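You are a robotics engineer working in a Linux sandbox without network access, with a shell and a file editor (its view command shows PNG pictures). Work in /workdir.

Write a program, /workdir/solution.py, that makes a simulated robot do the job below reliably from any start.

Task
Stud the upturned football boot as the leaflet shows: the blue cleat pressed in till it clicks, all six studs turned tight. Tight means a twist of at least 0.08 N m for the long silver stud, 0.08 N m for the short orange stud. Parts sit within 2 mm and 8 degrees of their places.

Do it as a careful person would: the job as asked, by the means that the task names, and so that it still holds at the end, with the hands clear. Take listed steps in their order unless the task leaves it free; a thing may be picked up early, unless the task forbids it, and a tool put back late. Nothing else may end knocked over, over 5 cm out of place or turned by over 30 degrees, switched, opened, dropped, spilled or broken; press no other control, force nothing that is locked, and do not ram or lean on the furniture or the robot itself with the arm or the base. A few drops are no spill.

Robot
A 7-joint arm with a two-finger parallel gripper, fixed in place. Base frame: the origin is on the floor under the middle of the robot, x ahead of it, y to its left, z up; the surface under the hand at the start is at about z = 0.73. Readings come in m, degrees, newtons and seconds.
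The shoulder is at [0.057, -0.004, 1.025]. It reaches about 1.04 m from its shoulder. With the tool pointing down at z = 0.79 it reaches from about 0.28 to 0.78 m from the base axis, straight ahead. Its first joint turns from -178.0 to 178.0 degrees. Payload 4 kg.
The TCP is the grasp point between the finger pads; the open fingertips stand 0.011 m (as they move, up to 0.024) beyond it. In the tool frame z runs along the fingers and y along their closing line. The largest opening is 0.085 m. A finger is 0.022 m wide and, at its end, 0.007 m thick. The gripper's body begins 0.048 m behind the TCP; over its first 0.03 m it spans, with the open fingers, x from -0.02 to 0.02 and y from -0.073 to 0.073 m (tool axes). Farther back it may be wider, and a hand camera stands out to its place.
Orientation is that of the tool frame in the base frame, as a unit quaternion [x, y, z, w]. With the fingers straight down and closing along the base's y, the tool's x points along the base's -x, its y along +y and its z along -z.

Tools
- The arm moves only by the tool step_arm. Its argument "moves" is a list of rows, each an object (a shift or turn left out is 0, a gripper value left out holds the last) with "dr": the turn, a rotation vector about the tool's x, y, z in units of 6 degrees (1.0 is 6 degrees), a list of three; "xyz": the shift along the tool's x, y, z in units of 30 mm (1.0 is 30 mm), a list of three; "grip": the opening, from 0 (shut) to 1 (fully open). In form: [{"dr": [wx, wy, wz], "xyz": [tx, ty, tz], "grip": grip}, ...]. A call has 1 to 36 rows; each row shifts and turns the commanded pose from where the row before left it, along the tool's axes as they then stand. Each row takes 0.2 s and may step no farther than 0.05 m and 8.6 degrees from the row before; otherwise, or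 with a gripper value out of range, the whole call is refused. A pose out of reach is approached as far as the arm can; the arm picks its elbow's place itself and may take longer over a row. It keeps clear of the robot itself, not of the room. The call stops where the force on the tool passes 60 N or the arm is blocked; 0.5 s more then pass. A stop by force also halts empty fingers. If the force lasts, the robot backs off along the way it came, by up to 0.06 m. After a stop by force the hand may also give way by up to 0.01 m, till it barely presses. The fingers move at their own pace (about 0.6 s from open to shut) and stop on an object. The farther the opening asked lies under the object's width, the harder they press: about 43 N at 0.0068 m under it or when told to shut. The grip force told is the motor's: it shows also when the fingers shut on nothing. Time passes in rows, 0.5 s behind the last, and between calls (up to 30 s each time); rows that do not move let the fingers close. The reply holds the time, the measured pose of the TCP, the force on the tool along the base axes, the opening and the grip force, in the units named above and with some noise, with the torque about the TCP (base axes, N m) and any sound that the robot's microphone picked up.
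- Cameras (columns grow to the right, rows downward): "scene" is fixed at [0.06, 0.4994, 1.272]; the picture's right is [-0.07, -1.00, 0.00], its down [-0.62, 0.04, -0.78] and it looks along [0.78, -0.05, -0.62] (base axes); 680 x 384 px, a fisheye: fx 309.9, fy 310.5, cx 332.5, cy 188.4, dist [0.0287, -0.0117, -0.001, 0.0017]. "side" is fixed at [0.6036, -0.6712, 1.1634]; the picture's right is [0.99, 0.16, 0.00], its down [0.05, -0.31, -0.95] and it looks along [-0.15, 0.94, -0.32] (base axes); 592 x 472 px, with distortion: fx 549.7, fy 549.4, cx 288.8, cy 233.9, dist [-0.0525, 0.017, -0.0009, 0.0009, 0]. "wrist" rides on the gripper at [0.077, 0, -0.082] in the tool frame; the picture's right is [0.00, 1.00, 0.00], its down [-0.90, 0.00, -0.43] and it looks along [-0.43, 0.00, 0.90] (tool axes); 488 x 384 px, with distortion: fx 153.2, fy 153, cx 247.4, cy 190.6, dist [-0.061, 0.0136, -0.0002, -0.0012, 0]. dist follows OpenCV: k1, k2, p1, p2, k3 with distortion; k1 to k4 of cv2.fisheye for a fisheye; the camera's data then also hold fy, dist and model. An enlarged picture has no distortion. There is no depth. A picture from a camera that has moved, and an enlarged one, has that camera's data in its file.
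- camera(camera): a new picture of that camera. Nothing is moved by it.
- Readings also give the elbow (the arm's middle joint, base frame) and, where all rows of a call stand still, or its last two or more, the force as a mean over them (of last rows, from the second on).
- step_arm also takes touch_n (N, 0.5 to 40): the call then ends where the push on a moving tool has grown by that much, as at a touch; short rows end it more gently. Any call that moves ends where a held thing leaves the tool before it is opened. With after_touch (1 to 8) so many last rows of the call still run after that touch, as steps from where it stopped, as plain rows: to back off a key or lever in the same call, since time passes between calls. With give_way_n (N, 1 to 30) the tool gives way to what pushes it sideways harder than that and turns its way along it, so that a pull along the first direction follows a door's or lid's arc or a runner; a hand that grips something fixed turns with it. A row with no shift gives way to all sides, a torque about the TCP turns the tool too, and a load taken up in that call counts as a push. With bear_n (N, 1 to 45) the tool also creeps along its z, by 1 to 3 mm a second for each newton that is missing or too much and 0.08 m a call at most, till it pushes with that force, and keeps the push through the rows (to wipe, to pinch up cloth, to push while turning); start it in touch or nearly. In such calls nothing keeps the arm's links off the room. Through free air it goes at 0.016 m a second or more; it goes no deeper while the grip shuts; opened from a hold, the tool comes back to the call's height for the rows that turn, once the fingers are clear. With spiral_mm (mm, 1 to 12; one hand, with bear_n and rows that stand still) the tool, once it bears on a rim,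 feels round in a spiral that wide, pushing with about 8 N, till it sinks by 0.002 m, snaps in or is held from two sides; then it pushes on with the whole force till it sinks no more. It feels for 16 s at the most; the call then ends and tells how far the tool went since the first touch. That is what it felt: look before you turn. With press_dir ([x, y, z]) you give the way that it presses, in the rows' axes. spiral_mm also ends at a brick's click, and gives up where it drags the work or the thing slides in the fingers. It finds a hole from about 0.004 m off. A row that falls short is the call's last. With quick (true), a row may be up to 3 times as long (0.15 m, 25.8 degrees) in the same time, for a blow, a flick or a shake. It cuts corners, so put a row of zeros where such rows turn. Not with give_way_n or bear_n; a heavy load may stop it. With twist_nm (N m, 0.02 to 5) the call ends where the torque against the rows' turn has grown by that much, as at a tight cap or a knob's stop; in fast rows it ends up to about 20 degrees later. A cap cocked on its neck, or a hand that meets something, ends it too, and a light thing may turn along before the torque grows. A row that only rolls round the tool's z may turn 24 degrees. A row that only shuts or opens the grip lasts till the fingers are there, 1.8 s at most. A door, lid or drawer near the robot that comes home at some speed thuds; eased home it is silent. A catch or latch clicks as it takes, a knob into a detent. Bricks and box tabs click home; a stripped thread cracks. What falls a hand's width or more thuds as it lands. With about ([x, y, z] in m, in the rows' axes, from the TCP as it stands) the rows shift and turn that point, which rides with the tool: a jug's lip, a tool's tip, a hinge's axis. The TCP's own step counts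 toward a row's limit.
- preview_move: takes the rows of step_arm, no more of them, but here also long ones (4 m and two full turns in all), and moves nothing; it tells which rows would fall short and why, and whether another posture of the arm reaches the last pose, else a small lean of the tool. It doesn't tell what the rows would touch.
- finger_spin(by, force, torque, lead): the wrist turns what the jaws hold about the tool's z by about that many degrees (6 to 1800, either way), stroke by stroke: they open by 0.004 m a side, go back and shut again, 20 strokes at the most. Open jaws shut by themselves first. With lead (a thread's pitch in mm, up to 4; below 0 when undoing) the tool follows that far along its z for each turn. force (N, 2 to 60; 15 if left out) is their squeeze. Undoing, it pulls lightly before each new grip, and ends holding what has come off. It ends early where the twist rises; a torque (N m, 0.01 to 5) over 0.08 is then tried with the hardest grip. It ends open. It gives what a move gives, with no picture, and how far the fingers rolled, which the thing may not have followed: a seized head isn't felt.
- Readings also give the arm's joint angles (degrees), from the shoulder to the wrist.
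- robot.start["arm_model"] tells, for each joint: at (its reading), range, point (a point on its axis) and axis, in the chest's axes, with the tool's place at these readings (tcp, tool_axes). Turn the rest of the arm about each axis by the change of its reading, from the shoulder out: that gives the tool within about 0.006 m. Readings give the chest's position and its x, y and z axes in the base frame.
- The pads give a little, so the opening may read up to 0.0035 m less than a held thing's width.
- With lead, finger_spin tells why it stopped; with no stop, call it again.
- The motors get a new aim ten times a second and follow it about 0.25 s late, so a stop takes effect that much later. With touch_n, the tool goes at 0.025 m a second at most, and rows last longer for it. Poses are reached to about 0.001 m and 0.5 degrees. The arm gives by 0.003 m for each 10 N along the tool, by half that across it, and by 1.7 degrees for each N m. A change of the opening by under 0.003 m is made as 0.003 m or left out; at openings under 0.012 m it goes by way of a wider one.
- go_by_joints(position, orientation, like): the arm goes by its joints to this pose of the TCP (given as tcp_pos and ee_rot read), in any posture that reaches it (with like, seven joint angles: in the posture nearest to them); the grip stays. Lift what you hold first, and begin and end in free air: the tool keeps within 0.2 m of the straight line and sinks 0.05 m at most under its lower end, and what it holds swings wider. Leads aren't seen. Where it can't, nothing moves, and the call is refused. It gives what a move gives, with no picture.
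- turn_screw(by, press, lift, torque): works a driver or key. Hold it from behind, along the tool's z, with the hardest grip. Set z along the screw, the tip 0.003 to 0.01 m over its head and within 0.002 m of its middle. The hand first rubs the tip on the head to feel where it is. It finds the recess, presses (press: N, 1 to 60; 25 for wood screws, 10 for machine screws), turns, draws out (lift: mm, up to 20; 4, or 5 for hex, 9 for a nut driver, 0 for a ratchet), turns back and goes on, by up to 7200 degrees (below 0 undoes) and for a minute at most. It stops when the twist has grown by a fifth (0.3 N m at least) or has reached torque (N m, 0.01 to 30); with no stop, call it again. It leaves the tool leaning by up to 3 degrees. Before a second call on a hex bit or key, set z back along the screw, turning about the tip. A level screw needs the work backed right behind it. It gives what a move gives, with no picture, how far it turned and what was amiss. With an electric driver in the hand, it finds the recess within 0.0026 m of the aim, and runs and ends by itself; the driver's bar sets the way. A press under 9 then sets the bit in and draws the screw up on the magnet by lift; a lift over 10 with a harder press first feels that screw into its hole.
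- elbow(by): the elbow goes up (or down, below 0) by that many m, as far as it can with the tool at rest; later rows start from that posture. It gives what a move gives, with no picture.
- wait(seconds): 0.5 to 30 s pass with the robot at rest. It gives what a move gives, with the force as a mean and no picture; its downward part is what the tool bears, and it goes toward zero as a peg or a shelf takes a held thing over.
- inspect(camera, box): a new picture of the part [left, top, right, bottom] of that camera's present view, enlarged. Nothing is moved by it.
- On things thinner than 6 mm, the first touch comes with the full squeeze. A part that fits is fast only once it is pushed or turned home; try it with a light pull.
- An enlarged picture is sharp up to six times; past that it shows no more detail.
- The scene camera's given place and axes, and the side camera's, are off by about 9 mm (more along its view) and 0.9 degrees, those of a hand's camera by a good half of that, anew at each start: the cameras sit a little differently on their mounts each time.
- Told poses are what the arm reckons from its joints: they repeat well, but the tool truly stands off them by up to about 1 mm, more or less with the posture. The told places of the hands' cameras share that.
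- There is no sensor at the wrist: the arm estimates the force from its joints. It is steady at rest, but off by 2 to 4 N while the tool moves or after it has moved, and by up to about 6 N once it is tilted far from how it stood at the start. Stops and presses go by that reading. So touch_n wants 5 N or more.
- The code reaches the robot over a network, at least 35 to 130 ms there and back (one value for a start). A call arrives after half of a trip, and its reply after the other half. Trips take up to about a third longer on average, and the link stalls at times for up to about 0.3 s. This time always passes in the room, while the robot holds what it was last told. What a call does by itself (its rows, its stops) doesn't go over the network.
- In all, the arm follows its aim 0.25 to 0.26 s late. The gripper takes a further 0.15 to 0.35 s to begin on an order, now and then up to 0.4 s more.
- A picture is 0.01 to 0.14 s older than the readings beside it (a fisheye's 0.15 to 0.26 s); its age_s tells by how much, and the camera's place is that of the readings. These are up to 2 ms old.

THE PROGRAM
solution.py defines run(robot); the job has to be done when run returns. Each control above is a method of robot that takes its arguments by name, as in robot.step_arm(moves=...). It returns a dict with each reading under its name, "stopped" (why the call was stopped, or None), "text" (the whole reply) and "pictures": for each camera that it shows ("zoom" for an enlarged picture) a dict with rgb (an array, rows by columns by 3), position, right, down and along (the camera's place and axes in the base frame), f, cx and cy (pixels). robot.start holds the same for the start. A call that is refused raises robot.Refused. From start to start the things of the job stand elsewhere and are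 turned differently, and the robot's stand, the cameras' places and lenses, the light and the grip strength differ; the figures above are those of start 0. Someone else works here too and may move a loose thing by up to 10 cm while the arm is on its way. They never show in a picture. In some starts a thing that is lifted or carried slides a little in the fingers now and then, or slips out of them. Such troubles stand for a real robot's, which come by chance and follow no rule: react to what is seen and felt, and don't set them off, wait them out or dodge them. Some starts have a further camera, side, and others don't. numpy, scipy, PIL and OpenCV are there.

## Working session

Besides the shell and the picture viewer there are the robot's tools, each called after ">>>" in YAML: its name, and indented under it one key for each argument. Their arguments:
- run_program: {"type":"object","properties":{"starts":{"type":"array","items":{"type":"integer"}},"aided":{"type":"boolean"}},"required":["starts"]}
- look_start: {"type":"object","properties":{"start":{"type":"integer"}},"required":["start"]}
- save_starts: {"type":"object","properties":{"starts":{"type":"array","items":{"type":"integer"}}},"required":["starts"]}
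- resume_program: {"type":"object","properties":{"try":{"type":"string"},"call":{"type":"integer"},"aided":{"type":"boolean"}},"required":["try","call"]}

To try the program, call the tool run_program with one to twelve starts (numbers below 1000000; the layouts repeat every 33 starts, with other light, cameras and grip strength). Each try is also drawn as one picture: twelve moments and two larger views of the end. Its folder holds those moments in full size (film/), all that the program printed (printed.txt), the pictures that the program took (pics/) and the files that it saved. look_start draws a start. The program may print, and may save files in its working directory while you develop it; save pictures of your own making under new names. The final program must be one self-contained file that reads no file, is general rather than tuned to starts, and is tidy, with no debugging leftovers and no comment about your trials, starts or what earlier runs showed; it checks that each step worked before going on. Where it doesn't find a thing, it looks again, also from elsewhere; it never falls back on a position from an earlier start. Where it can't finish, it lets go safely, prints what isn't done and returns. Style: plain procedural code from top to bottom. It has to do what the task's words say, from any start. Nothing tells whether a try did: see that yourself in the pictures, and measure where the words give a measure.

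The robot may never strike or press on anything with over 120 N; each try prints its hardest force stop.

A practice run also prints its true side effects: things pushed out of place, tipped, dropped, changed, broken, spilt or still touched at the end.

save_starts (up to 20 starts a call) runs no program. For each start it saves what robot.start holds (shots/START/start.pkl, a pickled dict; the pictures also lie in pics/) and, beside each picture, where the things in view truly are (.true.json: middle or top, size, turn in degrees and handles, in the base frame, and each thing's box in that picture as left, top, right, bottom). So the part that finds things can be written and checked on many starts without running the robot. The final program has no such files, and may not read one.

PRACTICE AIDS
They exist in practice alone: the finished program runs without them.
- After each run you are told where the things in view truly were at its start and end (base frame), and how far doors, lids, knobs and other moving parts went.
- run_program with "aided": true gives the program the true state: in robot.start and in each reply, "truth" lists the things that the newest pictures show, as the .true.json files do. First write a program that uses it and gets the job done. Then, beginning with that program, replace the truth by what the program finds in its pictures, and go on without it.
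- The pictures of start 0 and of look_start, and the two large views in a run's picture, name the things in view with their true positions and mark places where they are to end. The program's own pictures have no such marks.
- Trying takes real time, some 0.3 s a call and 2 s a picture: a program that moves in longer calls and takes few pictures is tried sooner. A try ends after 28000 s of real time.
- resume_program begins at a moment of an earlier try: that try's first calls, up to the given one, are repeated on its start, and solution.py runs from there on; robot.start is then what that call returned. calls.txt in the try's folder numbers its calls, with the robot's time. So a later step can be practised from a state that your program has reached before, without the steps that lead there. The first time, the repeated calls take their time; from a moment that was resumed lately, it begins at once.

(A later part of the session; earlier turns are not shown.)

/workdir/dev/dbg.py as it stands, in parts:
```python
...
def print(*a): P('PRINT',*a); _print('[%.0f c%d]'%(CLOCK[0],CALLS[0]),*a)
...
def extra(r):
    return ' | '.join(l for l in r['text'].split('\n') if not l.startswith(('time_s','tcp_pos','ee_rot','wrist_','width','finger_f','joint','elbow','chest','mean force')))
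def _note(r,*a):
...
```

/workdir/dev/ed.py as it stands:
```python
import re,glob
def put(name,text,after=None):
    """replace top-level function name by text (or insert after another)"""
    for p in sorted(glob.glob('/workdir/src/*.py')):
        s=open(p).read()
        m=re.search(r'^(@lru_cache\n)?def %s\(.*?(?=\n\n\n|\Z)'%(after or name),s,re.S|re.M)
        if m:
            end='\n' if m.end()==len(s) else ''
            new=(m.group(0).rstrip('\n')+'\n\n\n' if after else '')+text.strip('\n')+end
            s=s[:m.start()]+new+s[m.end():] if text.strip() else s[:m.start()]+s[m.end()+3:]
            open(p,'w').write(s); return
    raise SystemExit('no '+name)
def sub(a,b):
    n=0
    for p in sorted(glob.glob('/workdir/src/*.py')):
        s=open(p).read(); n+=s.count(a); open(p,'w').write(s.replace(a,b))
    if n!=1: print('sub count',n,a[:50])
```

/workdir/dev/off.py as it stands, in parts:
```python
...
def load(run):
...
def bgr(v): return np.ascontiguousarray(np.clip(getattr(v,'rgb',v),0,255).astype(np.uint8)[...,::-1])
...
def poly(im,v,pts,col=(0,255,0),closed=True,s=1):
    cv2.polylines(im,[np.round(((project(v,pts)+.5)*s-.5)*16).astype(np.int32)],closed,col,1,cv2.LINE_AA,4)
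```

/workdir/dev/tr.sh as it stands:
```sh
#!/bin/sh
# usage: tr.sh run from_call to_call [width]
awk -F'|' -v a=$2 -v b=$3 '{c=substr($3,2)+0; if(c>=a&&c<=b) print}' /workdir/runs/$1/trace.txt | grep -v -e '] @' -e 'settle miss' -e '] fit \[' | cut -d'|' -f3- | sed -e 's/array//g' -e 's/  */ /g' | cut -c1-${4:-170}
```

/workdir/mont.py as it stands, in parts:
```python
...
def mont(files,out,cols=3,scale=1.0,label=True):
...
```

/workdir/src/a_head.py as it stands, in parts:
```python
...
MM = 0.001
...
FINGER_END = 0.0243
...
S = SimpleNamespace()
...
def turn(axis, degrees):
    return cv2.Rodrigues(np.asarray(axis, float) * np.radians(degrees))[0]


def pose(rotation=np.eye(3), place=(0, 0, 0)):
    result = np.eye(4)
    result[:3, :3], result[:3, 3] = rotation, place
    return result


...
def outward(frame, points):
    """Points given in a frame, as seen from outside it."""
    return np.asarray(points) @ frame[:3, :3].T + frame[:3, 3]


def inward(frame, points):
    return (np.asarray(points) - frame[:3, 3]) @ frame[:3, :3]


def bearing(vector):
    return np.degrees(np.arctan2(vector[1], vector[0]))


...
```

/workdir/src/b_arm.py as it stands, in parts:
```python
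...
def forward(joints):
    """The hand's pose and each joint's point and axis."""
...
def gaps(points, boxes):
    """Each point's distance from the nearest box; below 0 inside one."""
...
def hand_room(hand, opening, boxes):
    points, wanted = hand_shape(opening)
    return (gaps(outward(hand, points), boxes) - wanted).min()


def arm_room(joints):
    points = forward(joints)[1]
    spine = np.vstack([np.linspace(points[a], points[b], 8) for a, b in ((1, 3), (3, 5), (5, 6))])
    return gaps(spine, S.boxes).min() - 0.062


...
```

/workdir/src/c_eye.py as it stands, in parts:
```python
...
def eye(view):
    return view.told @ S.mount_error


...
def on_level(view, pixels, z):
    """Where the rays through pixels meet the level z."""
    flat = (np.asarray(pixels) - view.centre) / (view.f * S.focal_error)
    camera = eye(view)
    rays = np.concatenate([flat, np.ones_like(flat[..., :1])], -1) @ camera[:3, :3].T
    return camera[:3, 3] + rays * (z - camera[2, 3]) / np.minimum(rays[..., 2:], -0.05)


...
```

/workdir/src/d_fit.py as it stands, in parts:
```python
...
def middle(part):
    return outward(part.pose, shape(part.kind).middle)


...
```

View /workdir/start0/pics/000_side.png

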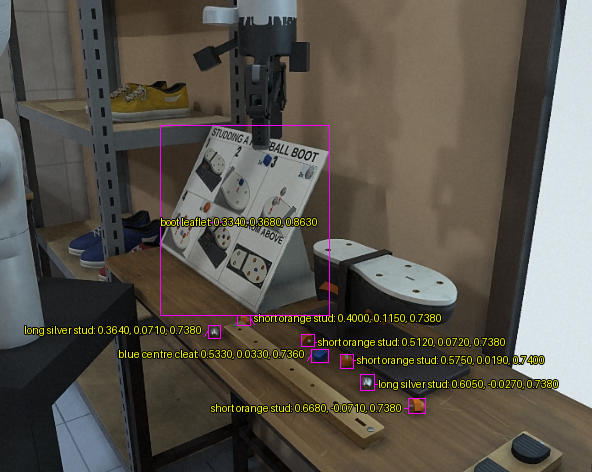

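```bash
cd /workdir && ls runs/019_start1 runs/019_start1/film | head -60; cat runs/019_start1/printed.txt; cat runs/019_start6/printed.txt
```

```text
runs/019_start1:
calls.txt
film
film.png
log.pkl
pics
printed.txt
solution.py
trace.txt

runs/019_start1/film:
00_0s.png
01_95s.png
02_161s.png
03_315s.png
04_599s.png
05_906s.png
06_1116s.png
07_1523s.png
08_2077s.png
09_2689s.png
10_2981s.png
11_3425s.png
[256 c172] Setback: there is no way to the long silver stud.
[441 c337] Setback: the long silver stud did not find its socket.
[1076 c816] Setback: the fingers missed the long silver stud.
[1173 c882] Setback: the long silver stud did not stay where it was put.
[1295 c937] Setback: the long silver stud is no longer where it was.
[1785 c1304] Setback: there is no way to the short orange stud.
[3032 c2347] Setback: there is no way to the short orange stud.
[3425 c2658] The cleat is in and all six studs are tight.
end t=3425 real=4771 calls=2658 views=378 fitted=7
[276 c165] Setback: the arm was stopped on its way: the arm was blocked (hand on something outside); the commanded pose is now the measured one.
[2642 c2124] The cleat is in and all six studs are tight.
end t=2642 real=3676 calls=2124 views=184 fitted=7
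```

```bash
cd /workdir && for r in runs/018_* runs/019_*; do echo $r $(stat -c %y $r/solution.py | cut -c12-19) $(stat -c %y $r/printed.txt | cut -c12-19) $(tail -1 $r/printed.txt | cut -c1-100); done; nproc; free -g | head -2; du -sh runs; df -h /workdir | tail -1
```

```text
runs/018_start0 03:45:32 03:45:35 AttributeError: 'types.SimpleNamespace' object has no attribute 'rack'
runs/018_start1 03:45:36 03:45:39 AttributeError: 'types.SimpleNamespace' object has no attribute 'rack'
runs/018_start3 03:45:56 03:45:58 AttributeError: 'types.SimpleNamespace' object has no attribute 'rack'
runs/018_start4 03:45:37 03:45:39 AttributeError: 'types.SimpleNamespace' object has no attribute 'rack'
runs/018_start6 03:46:00 03:46:01 AttributeError: 'types.SimpleNamespace' object has no attribute 'rack'
runs/018_start7 03:45:36 03:45:38 AttributeError: 'types.SimpleNamespace' object has no attribute 'rack'
runs/019_start1 03:46:40 05:06:12 end t=3425 real=4771 calls=2658 views=378 fitted=7
runs/019_start6 03:46:41 04:47:57 end t=2642 real=3676 calls=2124 views=184 fitted=7
2
               total        used        free      shared  buff/cache   available
Mem:               3           0           3           0           0           3
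773M	runs
/dev/vda        252G  2.4G   79G   3% /
```

```bash
cd /workdir && sh dev/tr.sh 019_start6 400 720 200 | head -90; awk '{print $3}' runs/019_start6/calls.txt | head -3; head -5 runs/019_start6/calls.txt
```

```text
c400|v87] > stops so far: 1 F [1.8, 1.0, 1.9]
c401|v87] > stops so far: 1 F [1.9, 2.1, 1.4]
c402|v87] > stops so far: 1 F [2.2, 2.0, 1.1]
c403|v87] > stops so far: 1 F [3.3, 2.2, 1.6]
c404|v87] > stops so far: 1 F [3.2, 1.6, 1.2]
c405|v87] > stops so far: 1 F [-0.3, 1.0, 1.3]
c406|v87] > stops so far: 1 F [0.3, 0.8, 1.9]
c407|v87] > stops so far: 1 F [1.3, 2.5, 2.7]
c408|v87] > stops so far: 1 F [5.7, 5.8, 1.0]
c409|v87] > stops so far: 1 F [5.1, 4.7, 2.6]
c410|v87] > stops so far: 1 F [1.4, 2.9, 2.0]
c411|v87] > stops so far: 1 F [0.3, 1.4, 0.9]
c412|v87] > stops so far: 1 F [0.2, 1.2, 0.9]
c413|v87] > stops so far: 1 F [0.3, 0.1, 1.3]
c414|v87] > stops so far: 1 F [-0.5, 0.8, 1.9]
c415|v87] > stops so far: 1 F [-1.3, 0.4, 2.1]
c416|v87] > stops so far: 1 F [1.6, 1.4, 2.2]
c417|v87] > stops so far: 1 F [2.0, 2.8, 2.9]
c418|v87] > stops so far: 1 F [1.5, 3.9, 0.4]
c419|v87] > stops so far: 1 F [2.8, 2.8, 2.3]
c420|v87] > stops so far: 1 F [1.3, 1.7, 1.2]
c421|v87] > stops so far: 1 F [0.1, 1.0, 2.3]
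c422|v87] > stops so far: 1 F [0.1, 0.9, 2.1]
c423|v87] > stops so far: 1 F [0.2, 0.7, 1.8]
c424|v87] > stops so far: 1 F [0.3, 0.7, 1.8]
c425|v87] > stops so far: 1 F [0.2, 1.5, 2.3]
c426|v87] > stops so far: 1 F [0.8, 2.8, 2.6]
c427|v87] > stops so far: 1 F [1.6, 2.8, 0.6]
c428|v87] > stops so far: 1 F [0.1, 2.5, 1.5]
c429|v87] > stops so far: 1 F [1.1, 0.5, 1.5]
c430|v87] > stops so far: 1 F [0.5, 0.9, 0.9]
c431|v87] > stops so far: 1 F [-0.4, 1.9, 2.9]
c432|v87] > stops so far: 1 F [1.1, 3.2, 0.8]
c433|v87] > stops so far: 1 F [1.2, 2.9, 2.7]
c434|v87] > stops so far: 1 F [2.4, 3.6, 1.4]
c435|v87] > stops so far: 1 F [2.8, 3.1, 1.5]
c436|v87] > stops so far: 1 F [1.3, 1.9, 0.7]
c437|v87] > stops so far: 1 F [1.5, 2.1, 0.5]
c438|v87] > stops so far: 1 F [0.7, 1.0, 1.2]
c439|v87] > stops so far: 1 F [1.6, 1.6, 2.4]
c440|v87] > stops so far: 1 F [1.6, 2.9, 1.6]
c441|v87] > stops so far: 1 F [2.1, 2.1, 2.1]
c442|v87] > stops so far: 1 F [-0.3, 2.8, 2.6]
c443|v87] > stops so far: 1 F [0.9, 3.0, 2.4]
c444|v87] > stops so far: 1 F [1.6, 2.7, 0.9]
c445|v87] > stops so far: 1 F [0.5, 1.0, 0.3]
c446|v87] > stops so far: 1 F [0.9, 2.4, 3.3]
c447|v87] > stops so far: 1 F [1.3, 2.2, 3.1]
c448|v87] > stops so far: 1 F [-0.4, 0.7, 3.0]
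c449|v87] > stops so far: 1 F [-1.5, 1.4, 5.1]
c450|v87] > stops so far: 1 F [1.6, 2.0, 4.3]
c451|v87] > stops so far: 1 F [0.2, -1.0, 5.0]
c452|v87] > stops so far: 1 F [2.5, 2.3, 0.8]
c453|v87] > stops so far: 1 F [2.6, 1.8, 1.6]
c454|v87] > stops so far: 1 F [1.1, 2.6, 1.6]
c455|v87] > stops so far: 1 F [1.6, 2.7, 1.3]
c456|v87] > stops so far: 1 F [1.7, 2.9, 2.0]
c457|v87] > stops so far: 1 F [-0.1, 2.5, 2.4]
c458|v87] > stops so far: 1 F [1.6, 1.1, 2.0]
c459|v87] > stops so far: 1 F [2.4, 0.9, 2.1]
c460|v87] > stops so far: 1 F [-0.1, 2.9, 2.2]
c461|v87] > stops so far: 1 F [-0.3, 1.6, 3.3]
c462|v87] > stops so far: 1 F [1.4, 2.8, 1.3]
c463|v87] > stops so far: 1 F [0.8, 3.8, 2.8]
c464|v87] > stops so far: 1 F [1.3, 4.1, 3.5]
c465|v87] > stops so far: 1 F [1.1, 0.7, 2.8]
c466|v87] > stops so far: 1 F [2.0, 0.6, 0.8]
c467|v87] > stops so far: 1 F [2.0, 0.5, 1.2]
c468|v87] > stops so far: 1 F [2.0, 1.4, 2.2]
c469|v87] > stops so far: 1 F [1.5, 2.5, 2.5]
c470|v87] > stops so far: 1 F [1.3, 1.8, 2.0]
c471|v87] > stops so far: 1 F [1.8, 1.8, 2.3]
c472|v87] > stops so far: 1 F [0.7, 0.9, 1.2]
c473|v87] > stops so far: 1 F [0.6, -2.1, 1.5]
c474|v87] > stops so far: 1 F [1.6, 1.8, 1.2]
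c475|v87] > stops so far: 1 F [2.2, 1.8, 2.9]
c476|v87] > stops so far: 1 F [2.6, 2.6, 2.5]
c477|v87] > stops so far: 1 F [3.0, 1.9, 2.5]
c478|v87] > stops so far: 1 F [-0.2, 1.7, 2.2]
c479|v87] > stops so far: 1 F [0.4, 1.7, 2.5]
c480|v87] > stops so far: 1 F [2.1, 0.9, 3.6]
c481|v87] > stops so far: 1 F [1.4, 0.1, 3.1]
c482|v87] > stops so far: 1 F [1.6, 0.2, 3.1]
c483|v87] > stops so far: 1 F [1.2, 1.6, 2.5]
c484|v87] > stops so far: 1 F [3.5, 2.6, 2.9]
c485|v87] > stops so far: 1 F [5.6, 2.3, 3.5]
c486|v87] > stops so far: 1 F [5.2, 3.6, 3.0]
c487|v87] > stops so far: 1 F [2.6, 3.6, 1.1]
c488|v87] > stops so far: 1 F [2.3, 1.8, 1.0]
c489|v87] > stops so far: 1 F [1.3, 2.7, 2.8]
s
s
s
1 1.0 s step_arm
2 7.9 s go_by_joints
3 8.0 s inspect
4 8.2 s inspect
5 8.4 s inspect
```

```bash
cd /workdir && cat > /tmp/e1.py <<'EOF'
import sys; sys.path.insert(0,'/workdir/dev')
from ed import put,sub
put('swing_is_clear','''
def swing_is_clear(first, last, boxes):
    """Whether the way between two postures is free and fairly straight, and keeps a carried part over the bench."""
    ends = np.array([outward(forward(joints)[0], -FINGER_END * Z) for joints in (first, last)])
    for share in np.linspace(0, 1, int(np.abs((last - first) * [3, 3, 2, 3, 1, 2, 1]).max() / 5) + 3)[1:]:
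        joints = first + share * (last - first)
        hand = forward(joints)[0]
        tool = outward(hand, -FINGER_END * Z)
        if (tool[2] < ends[:, 2].min() - 0.035 or np.linalg.norm(tool - [1 - share, share] @ ends) > 0.15
                or hand_room(hand, S.width, boxes) < 0.002 or arm_room(joints) < 0):
            return False
        if S.held is not None:
            place = outward(hand, middle(S.held))
            if gaps([place], boxes)[0] < 0.017 or inward(S.rack, place)[1] < min(
                    -0.025, inward(S.rack, forward(first)[0][:3, 3])[1] - 0.015):
                return False
    return True
''')
sub("(90, 0, 360), (180, 0, 180)]","(90, 0, 360), (180, 0, 180), (0, 0, 180)]")
sub("(104, 90, 360), (180, 0, 60), (44, 90, 360)]","(104, 90, 360), (180, 0, 60), (44, 90, 360), (0, 0, 60)]")
sub("(122, 90, 360), (180, 0, 60), (44, 90, 360)]","(122, 90, 360), (180, 0, 60), (44, 90, 360), (0, 0, 60)]")
EOF
python3 /tmp/e1.py; sed -i "s/'chest','mean force')))/'chest','mean force','stops so far')))/" dev/dbg.py; ls v | head -80; ls runs/019_start6/pics | wc -l
```

```text
a.png
b.png
scene0.png
scene1.png
scene2.png
side0.png
side1.png
side2.png
wrist0.png
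wrist1.png
wrist2.png
374
```

>>> look_start:
  start: 18

```text
time_s: 0.0
tcp_pos: [0.4435, -0.0167, 1.1354]
ee_rot: [0.001, 1.0, 0.0, 0.0]
wrist_force: [0.0, 0.0, 0.0]
wrist_torque: [0.0, 0.0, 0.0]
width: 0.0853
finger_force: 0.0
joint angles: [121.4, -33.3, 82.9, 81.2, 33.7, 101.3, 147.4]
elbow: [0.187, -0.1871, 1.3799]
chest position: [-0.0, 0.0, 1.0247]
chest axes: [[1.0, -0.0002, 0.0], [0.0002, 1.0, 0.0], [0.0, 0.0, 1.0]]
pictures: runs/021_start18/pics/000_scene.png, runs/021_start18/pics/000_wrist.png, runs/021_start18/pics/000_side.png
```

```bash
cd /workdir && python3 -c "
import cv2
a=cv2.imread('shots/18/pics/000_side.png'); b=cv2.imread('shots/20/pics/000_side.png')
import numpy as np
cv2.imwrite('v/a.png',cv2.resize(np.hstack([a,b]),None,fx=1.5,fy=1.5,interpolation=cv2.INTER_CUBIC))
"; OMP_NUM_THREADS=1 python3 dev/s4.py 1 2>&1 | cut -c1-600
```

```text
18 ['c(-10,41)t90b126', 's(-217,-19)t90b-54', 's(152,77)t90b112', 'o(206,55)t90b-11', 'o(32,-26)t90b-140', 'o(94,70)t90b54', 'o(-149,96)t90b-17'] [('heel@0:link', 121), ('leaf@0:link', 103), ('leaf@0:cam', 95), ('heel@0:body', 86), ('heel@0:cam', 65), ('leaf@0:tip', 61), ('leaf@0:body', 48), ('heel@0:tip', 21), ('wall@0:body', 11), ('rack@0:body', 4), ('plate@0:tip', 3)] [] []
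   spots [[-130.0, 60.0], [-70.0, 60.0], [40.0, 60.0], [210.0, -0.0], [-20.0, 80.0]]
20 ['c(-31,63)t90b151', 's(-229,20)t90b-67', 's(-138,90)t104b74', 'o(18,90)t90b129', 'o(223,-35)t90b179', 'o(110,35)t90b18', 'o(211,62)t90b10'] [('leaf@0:link', 149), ('heel@0:link', 138), ('leaf@0:cam', 107), ('heel@0:body', 96), ('heel@0:cam', 83), ('leaf@0:body', 62), ('leaf@0:tip', 45), ('heel@0:tip', 23), ('wall@0:body', 11), ('plate@0:tip', 4), ('rack@0:body', 4)] [] []
   spots [[-130.0, 60.0], [60.0, 60.0], [160.0, 60.0], [-80.0, 70.0], [200.0, 10.0]]
23 ['c(183,59)t90b82', 's(-135,88)t90b25', 's(-188,-3)t90b156', 'o(-91,58)t90b-108', 'o(205,-49)t90b155', 'o(129,44)t90b97', 'o(115,-36)t90b-144'] [('heel@0:link', 130), ('leaf@0:link', 112), ('heel@0:body', 92), ('leaf@0:cam', 84), ('heel@0:cam', 76), ('leaf@0:body', 48), ('leaf@0:tip', 21), ('wall@0:body', 10), ('heel@0:tip', 7), ('plate@0:tip', 5), ('rack@0:body', 3)] [] []
   spots [[-30.0, 60.0], [20.0, 60.0], [80.0, 60.0], [210.0, 10.0], [-130.0, 70.0]]
32 ['c(-155,45)t90b-32', 's(-149,85)t90b52', 's(-85,48)t90b36', 'o(29,84)t90b56', 'o(88,72)t90b-145', 'o(-174,7)t90b-24', 'o(2,84)t90b47'] [('leaf@0:tip', 61), ('leaf@0:cam', 48), ('leaf@0:link', 47), ('rack@0:tip', 44), ('heel@0:cam', 39), ('ok', 31), ('leaf@0:body', 28), ('part@0:tip', 24), ('heel@0:body', 17), ('ik', 10), ('heel@0:link', 5), ('rack@0:body', 2)] [(-77, 0, 0), (-122, 0, 0), (-122, -15, 0), (-77, 0, 0), (-77, 0, 0), (-92, 0, 0), (-32, -15, 0), (148, 15, 0)] [(-47, 0, 0), (-47, 0, 0), (-47, -15, 0), (-62, 0, 0), (-47, -15, 0)]
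   spots [[150.0, 60.0], [210.0, -0.0], [200.0, 50.0], [-30.0, 50.0], [-130.0, 50.0]]
27 ['c(182,166)t90b-35', 's(-118,-43)t90b123', 's(-218,-11)t90b-43', 'o(-104,75)t90b-107', 'o(-24,58)t90b12', 'o(-65,-31)t90b-106', 'o(-57,35)t90b139'] [('toe@0:link', 106), ('toe@0:body', 46), ('wall@0:body', 46), ('fore@0:cam', 41), ('wall@0:cam', 32), ('toe@0:cam', 30), ('ok', 21), ('fore@0:body', 13), ('shoes@0:body', 10), ('fore@0:link', 8), ('shoes@0:cam', 4), ('heel@0:body', 2)] [(-35, -15, 0), (-35, -15, 0), (-35, -15, 0), (10, -15, 0), (145, 30, 0), (10, -15, 0), (-20, -15, 0), (-50, -15, 0)] []
   spots [[180.0, 60.0], [210.0, -0.0], [120.0, 60.0], [60.0, 60.0], [10.0, 70.0]]
5 ['c(26,67)t90b97', 's(134,-24)t90b20', 's(52,-33)t90b123', 'o(-202,-30)t90b-104', 'o(-75,-37)t90b-136', 'o(-105,74)t90b165', 'o(-15,-41)t90b-169']
   [30. 60.] ['fore@0:body', 'fore@0:body', 'fore@0:body', 'fore@0:link', 'fore@0:link', 'fore@0:cam', 'fore@0:cam']
   [80. 60.] ['fore@0:body', 'fore@0:body', 'fore@0:body', 'fore@0:body', 'fore@0:link', 'fore@0:link', 'fore@0:cam']
   [-30.  60.] ['strap@0:body', 'strap@0:body', 'strap@0:body', 'fore@0:link', 'heel@0:link', 'fore@0:cam', 'heel@0:cam']
   [130.  60.] ['toe@0:body', 'fore@0:body', 'fore@0:body', 'fore@0:body', 'toe@0:link', 'fore@0:link', 'toe@0:cam']
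   [210.  -0.] ['ok', 'ok', 'ok', 'ik', 'ik', 'ik', 'ik']
8 ['c(-139,64)t90b-110', 's(-81,67)t90b-55', 's(-63,-38)t90b88', 'o(196,-20)t90b119', 'o(26,50)t90b-116', 'o(-200,-14)t90b120', 'o(147,-52)t90b-71']
   [-130.   60.] ['leaf@0:link', 'leaf@0:link', 'heel@0:body', 'leaf@0:body', 'heel@0:link', 'heel@0:cam', 'heel@0:cam']
   [-30.  60.] ['strap@0:body', 'strap@0:body', 'strap@0:body', 'fore@0:link', 'heel@0:link', 'fore@0:cam', 'heel@0:cam']
   [80. 60.] ['fore@0:body', 'fore@0:body', 'fore@0:body', 'fore@0:body', 'fore@0:link', 'fore@0:link', 'fore@0:cam']
   [130.  60.] ['toe@0:body', 'fore@0:body', 'fore@0:body', 'fore@0:body', 'toe@0:link', 'fore@0:link', 'toe@0:cam']
   [190.  50.] ['ok', 'ok', 'ok', 'ok', 'ok', 'ok', 'ok']
12 ['c(102,69)t90b-54', 's(-107,-34)t90b-14', 's(-47,-30)t90b-102', 'o(194,81)t90b-81', 'o(197,8)t90b120', 'o(-174,36)t90b91', 'o(-71,49)t90b110']
   [100.  60.] ['fore@0:body', 'fore@0:body', 'fore@0:body', 'fore@0:body', 'fore@0:link', 'fore@0:link', 'fore@0:cam']
   [50. 60.] ['fore@0:body', 'fore@0:body', 'fore@0:body', 'fore@0:link', 'fore@0:link', 'fore@0:cam', 'fore@0:cam']
   [-0. 60.] ['fore@0:body', 'fore@0:body', 'fore@0:body', 'fore@0:link', 'fore@0:link', 'fore@0:cam', 'heel@0:cam']
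   [150.  70.] ['fore@35:link', 'toe@0:body', 'toe@0:body', 'toe@0:body', 'toe@35:link', 'toe@0:link', 'toe@0:cam']
   [-130.   60.] ['heel@0:body', 'heel@0:body', 'heel@0:body', 'heel@35:link', 'heel@0:link', 'heel@0:cam', 'heel@0:cam']
21 ['c(14,78)t90b88', 's(185,40)t90b-165', 's(197,-46)t90b127', 'o(-119,35)t90b-68', 'o(78,61)t90b-26', 'o(-33,88)t90b-31', 'o(-46,-35)t90b85']
   [10. 60.] ['fore@0:body', 'fore@0:body', 'fore@0:body', 'fore@0:link', 'fore@0:link', 'fore@0:cam', 'heel@0:cam']
   [130.  60.] ['toe@0:body', 'fore@0:body', 'fore@0:body', 'fore@0:body', 'toe@0:link', 'fore@0:link', 'toe@0:cam']
   [-80.  60.] ['heel@0:body', 'heel@0:body', 'heel@0:body', 'strap@0:link', 'heel@0:link', 'heel@0:cam', 'heel@0:cam']
   [180.  90.] ['toe@0:link', 'ik', 'ik', 'toe@0:body', 'ik', 'toe@0:link', 'fore@8:link']
   [220.  -0.] ['ok', 'ok', 'ok', 'ok', 'ok', 'ok', 'ok']
```

View /workdir/v/a.png

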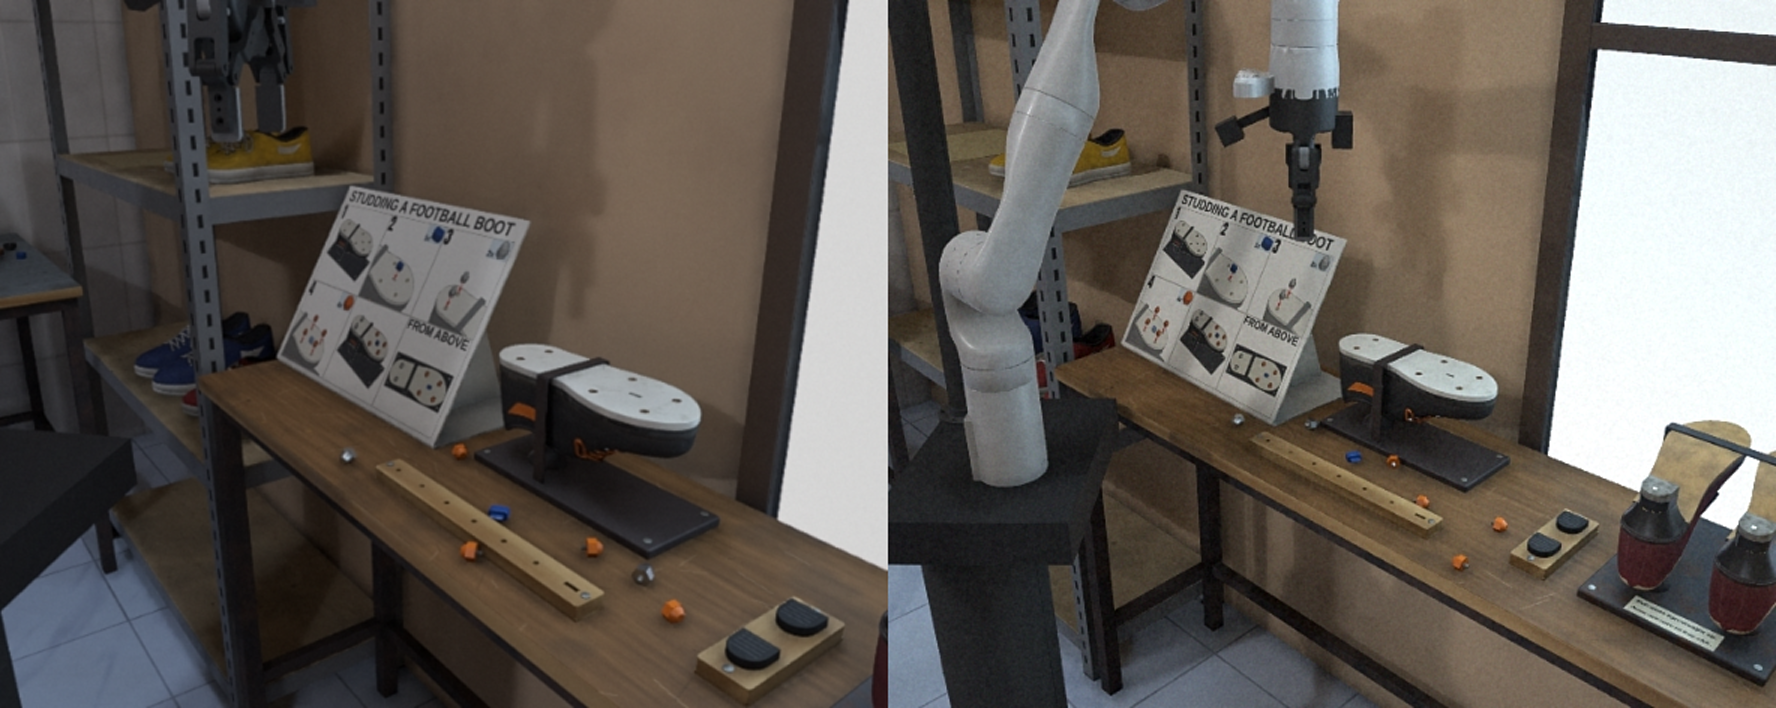

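```bash
cd /workdir && cat > dev/o2.py <<'EOF'
exec(open('/workdir/dev/off.py').read())
V=load('019_start6')
for v in V[:30]:
    c=inward(S.rack,eye(v)[:3,3])/MM; print(v.id,c.round(),round(v.f),(inward(S.rack,on_level(v,np.array([244,192.]),.73))/MM).round())
EOF
python3 dev/o2.py; python3 dev/v1.py 019_start6:3,4,5,6,7,8,9,10,11,12,13,14,15,16,17,18,19,20; cat dev/v1.py mont.py
```

```text
0 [-185.   42.  497.] 506 [-109.  346.  -16.]
1 [-185.   42.  497.] 526 [-182.   76.  -16.]
2 [-185.   42.  497.] 482 [-46. 579. -16.]
3 [-185.   42.  497.] 496 [-454.  441.  -16.]
4 [-185.   42.  497.] 499 [-512.  164.  -16.]
5 [-185.   42.  497.] 485 [-404.  671.  -16.]
6 [-185.   42.  497.] 491 [244. 258. -16.]
7 [ -2.  39. 383.] 749 [-96.  -4. -16.]
8 [ -2.  39. 383.] 753 [ 55.  -4. -16.]
9 [ -2.  39. 383.] 720 [-139.  221.  -16.]
10 [ -2.  39. 383.] 576 [ 96. 223. -16.]
11 [ -2.  39. 383.] 288 [-263.   50.  -16.]
12 [  2.  72. 372.] 750 [-97.   4. -16.]
13 [  2.  72. 372.] 747 [ 53.   5. -16.]
14 [  2.  72. 372.] 735 [-143.  222.  -16.]
15 [  2.  72. 372.] 583 [ 92. 223. -16.]
16 [  7. -44. 348.] 746 [-97.  -2. -16.]
17 [  7. -44. 348.] 745 [ 53.  -1. -16.]
18 [  7. -44. 348.] 730 [-150.  276.  -16.]
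19 [  7. -44. 348.] 584 [ 95. 280. -16.]
20 [  6. -62. 188.] 383 [-33.   3. -16.]
21 [ 17.   7. 190.] 383 [ -1.  -1. -16.]
22 [ 60. -66. 189.] 383 [ 49.   7. -16.]
23 [ -2. -14. 268.] 287 [-225.   60.  -16.]
24 [ -2. -14. 268.] 331 [  2.  36. -16.]
25 [ -2. -14. 268.] 881 [  5.  58. -16.]
26 [ -2. -14. 268.] 838 [148.  77. -16.]
27 [ -2. -14. 268.] 857 [ 71.  73. -16.]
28 [ -2. -14. 268.] 891 [-106.  -48.  -16.]
29 [ -2. -14. 268.] 910 [-42. -70. -16.]
(385, 488, 3)
__name__='x'
exec(open('/workdir/dev/f1.py').read())
ims=[]
for a in sys.argv[1:]:
    run,ids=a.split(':'); V=load(run)
    for i in eval('['+ids+']'):
        im=bgr(V[i]); cv2.putText(im,f'{run[9:]}:{i}',(4,20),0,.7,(0,255,0),2); ims.append(im)
print(ims[0].shape)
mont(ims,'v/a.png',4 if len(ims)>6 else 3,.8 if len(ims)>6 else 1)
import sys,cv2,numpy as np,glob,os
def mont(files,out,cols=3,scale=1.0,label=True):
    ims=[cv2.imread(f) if isinstance(f,str) else f for f in files]
    h=max(i.shape[0] for i in ims); w=max(i.shape[1] for i in ims)
    rows=(len(ims)+cols-1)//cols
    M=np.zeros((rows*h,cols*w,3),np.uint8)
    for k,i in enumerate(ims):
        M[k//cols*h:k//cols*h+i.shape[0],k%cols*w:k%cols*w+i.shape[1]]=i
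        if label and isinstance(files[k],str): cv2.putText(M,os.path.basename(files[k])[:-4],(k%cols*w+4,k//cols*h+18),0,0.6,(0,255,0),2)
    if scale!=1: M=cv2.resize(M,None,fx=scale,fy=scale,interpolation=cv2.INTER_AREA if scale<1 else cv2.INTER_CUBIC)
    cv2.imwrite(out,M)
if __name__=='__main__':
    mont(sys.argv[4:],sys.argv[1],int(sys.argv[2]),float(sys.argv[3]))
```

View /workdir/v/a.png

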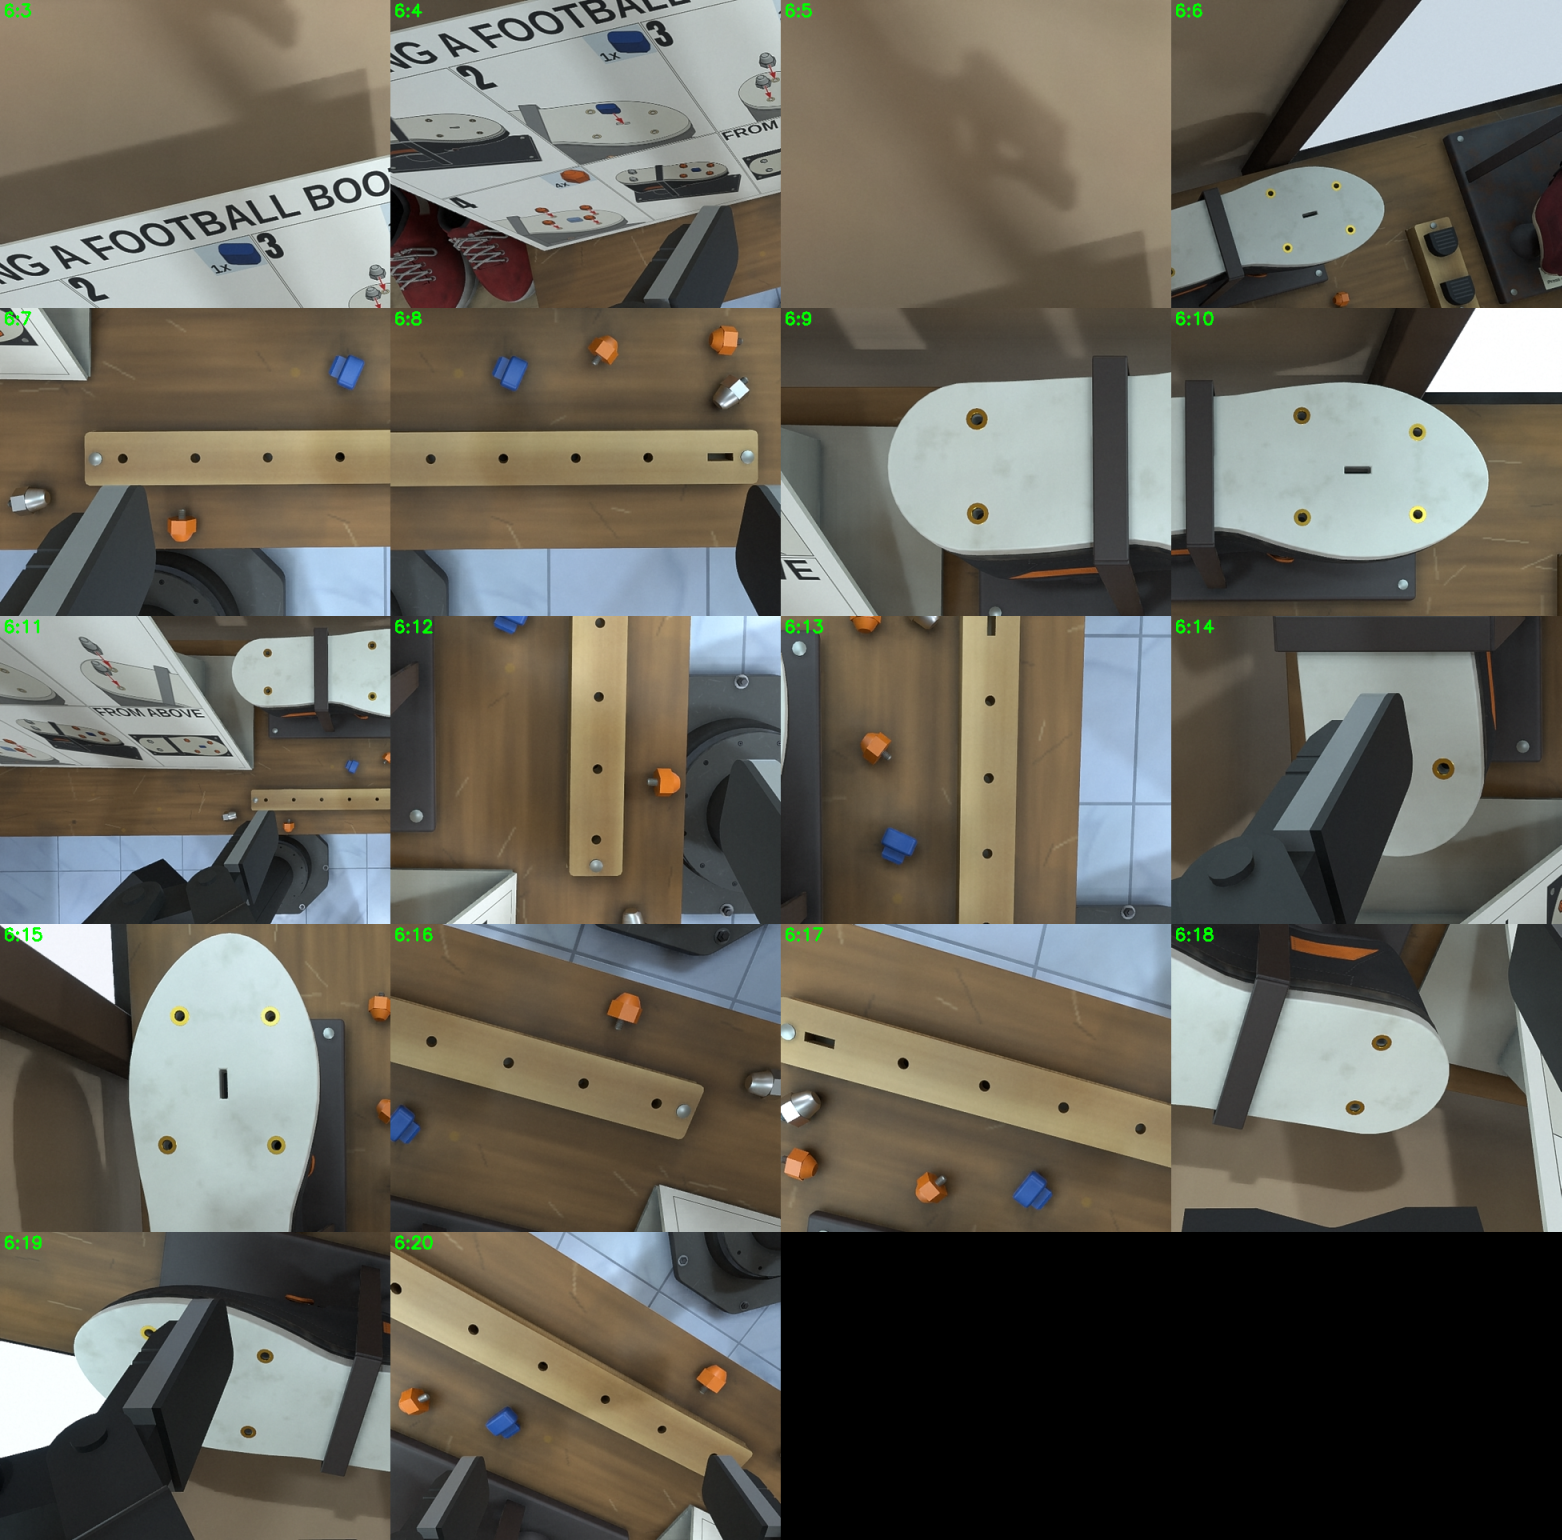

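```bash
cd /workdir && cat > dev/o2.py <<'EOF'
exec(open('/workdir/dev/off.py').read())
V=load('019_start6')
print(inward(S.rack,S.leaflet[:3,3])/MM, bearing(S.leaflet[:3,0])-bearing(S.rack[:3,0]))
foot=S.leaflet@pose(turn(X,29))
def rr(xs,ys,r,z):
    P=[]
    for cx,cy,a0 in ((xs[1]-r,ys[1]-r,0),(xs[0]+r,ys[1]-r,90),(xs[0]+r,ys[0]+r,180),(xs[1]-r,ys[0]+r,270)):
        P+=[[cx+r*np.cos(np.radians(a)),cy+r*np.sin(np.radians(a)),z] for a in range(a0,a0+91,10)]
    return outward(S.boot,np.array(P)*MM)
ims=[]
for i in (9,10,11,18,19,23):
    v=V[i]; im=cv2.resize(bgr(v),None,fx=1.3,fy=1.3)
    for z in (0,-60):
        poly(im,v,rr((-134,40),(-40,40),38,z),s=1.3); poly(im,v,rr((-15,134),(-50,49),49,z),s=1.3)
    poly(im,v,outward(S.leaflet,np.array([[0,0,0],[0,0,303],[-420,0,303],[-420,0,0]])*MM),(0,0,255),s=1.3)
    poly(im,v,outward(foot,np.array([[0,0,0],[0,193,0],[-420,193,0],[-420,0,0]])*MM),(255,0,0),s=1.3)
    for x in (-40,-60): poly(im,v,outward(foot,np.array([[x,0,0],[x,193,0],[x,100,180]])*MM),(255,0,255),s=1.3)
    ims.append(im)
mont(ims,'v/a.png',3)
EOF
python3 dev/o2.py
```

```text
[-164.   51.  -14.] -1.000000000000007
```

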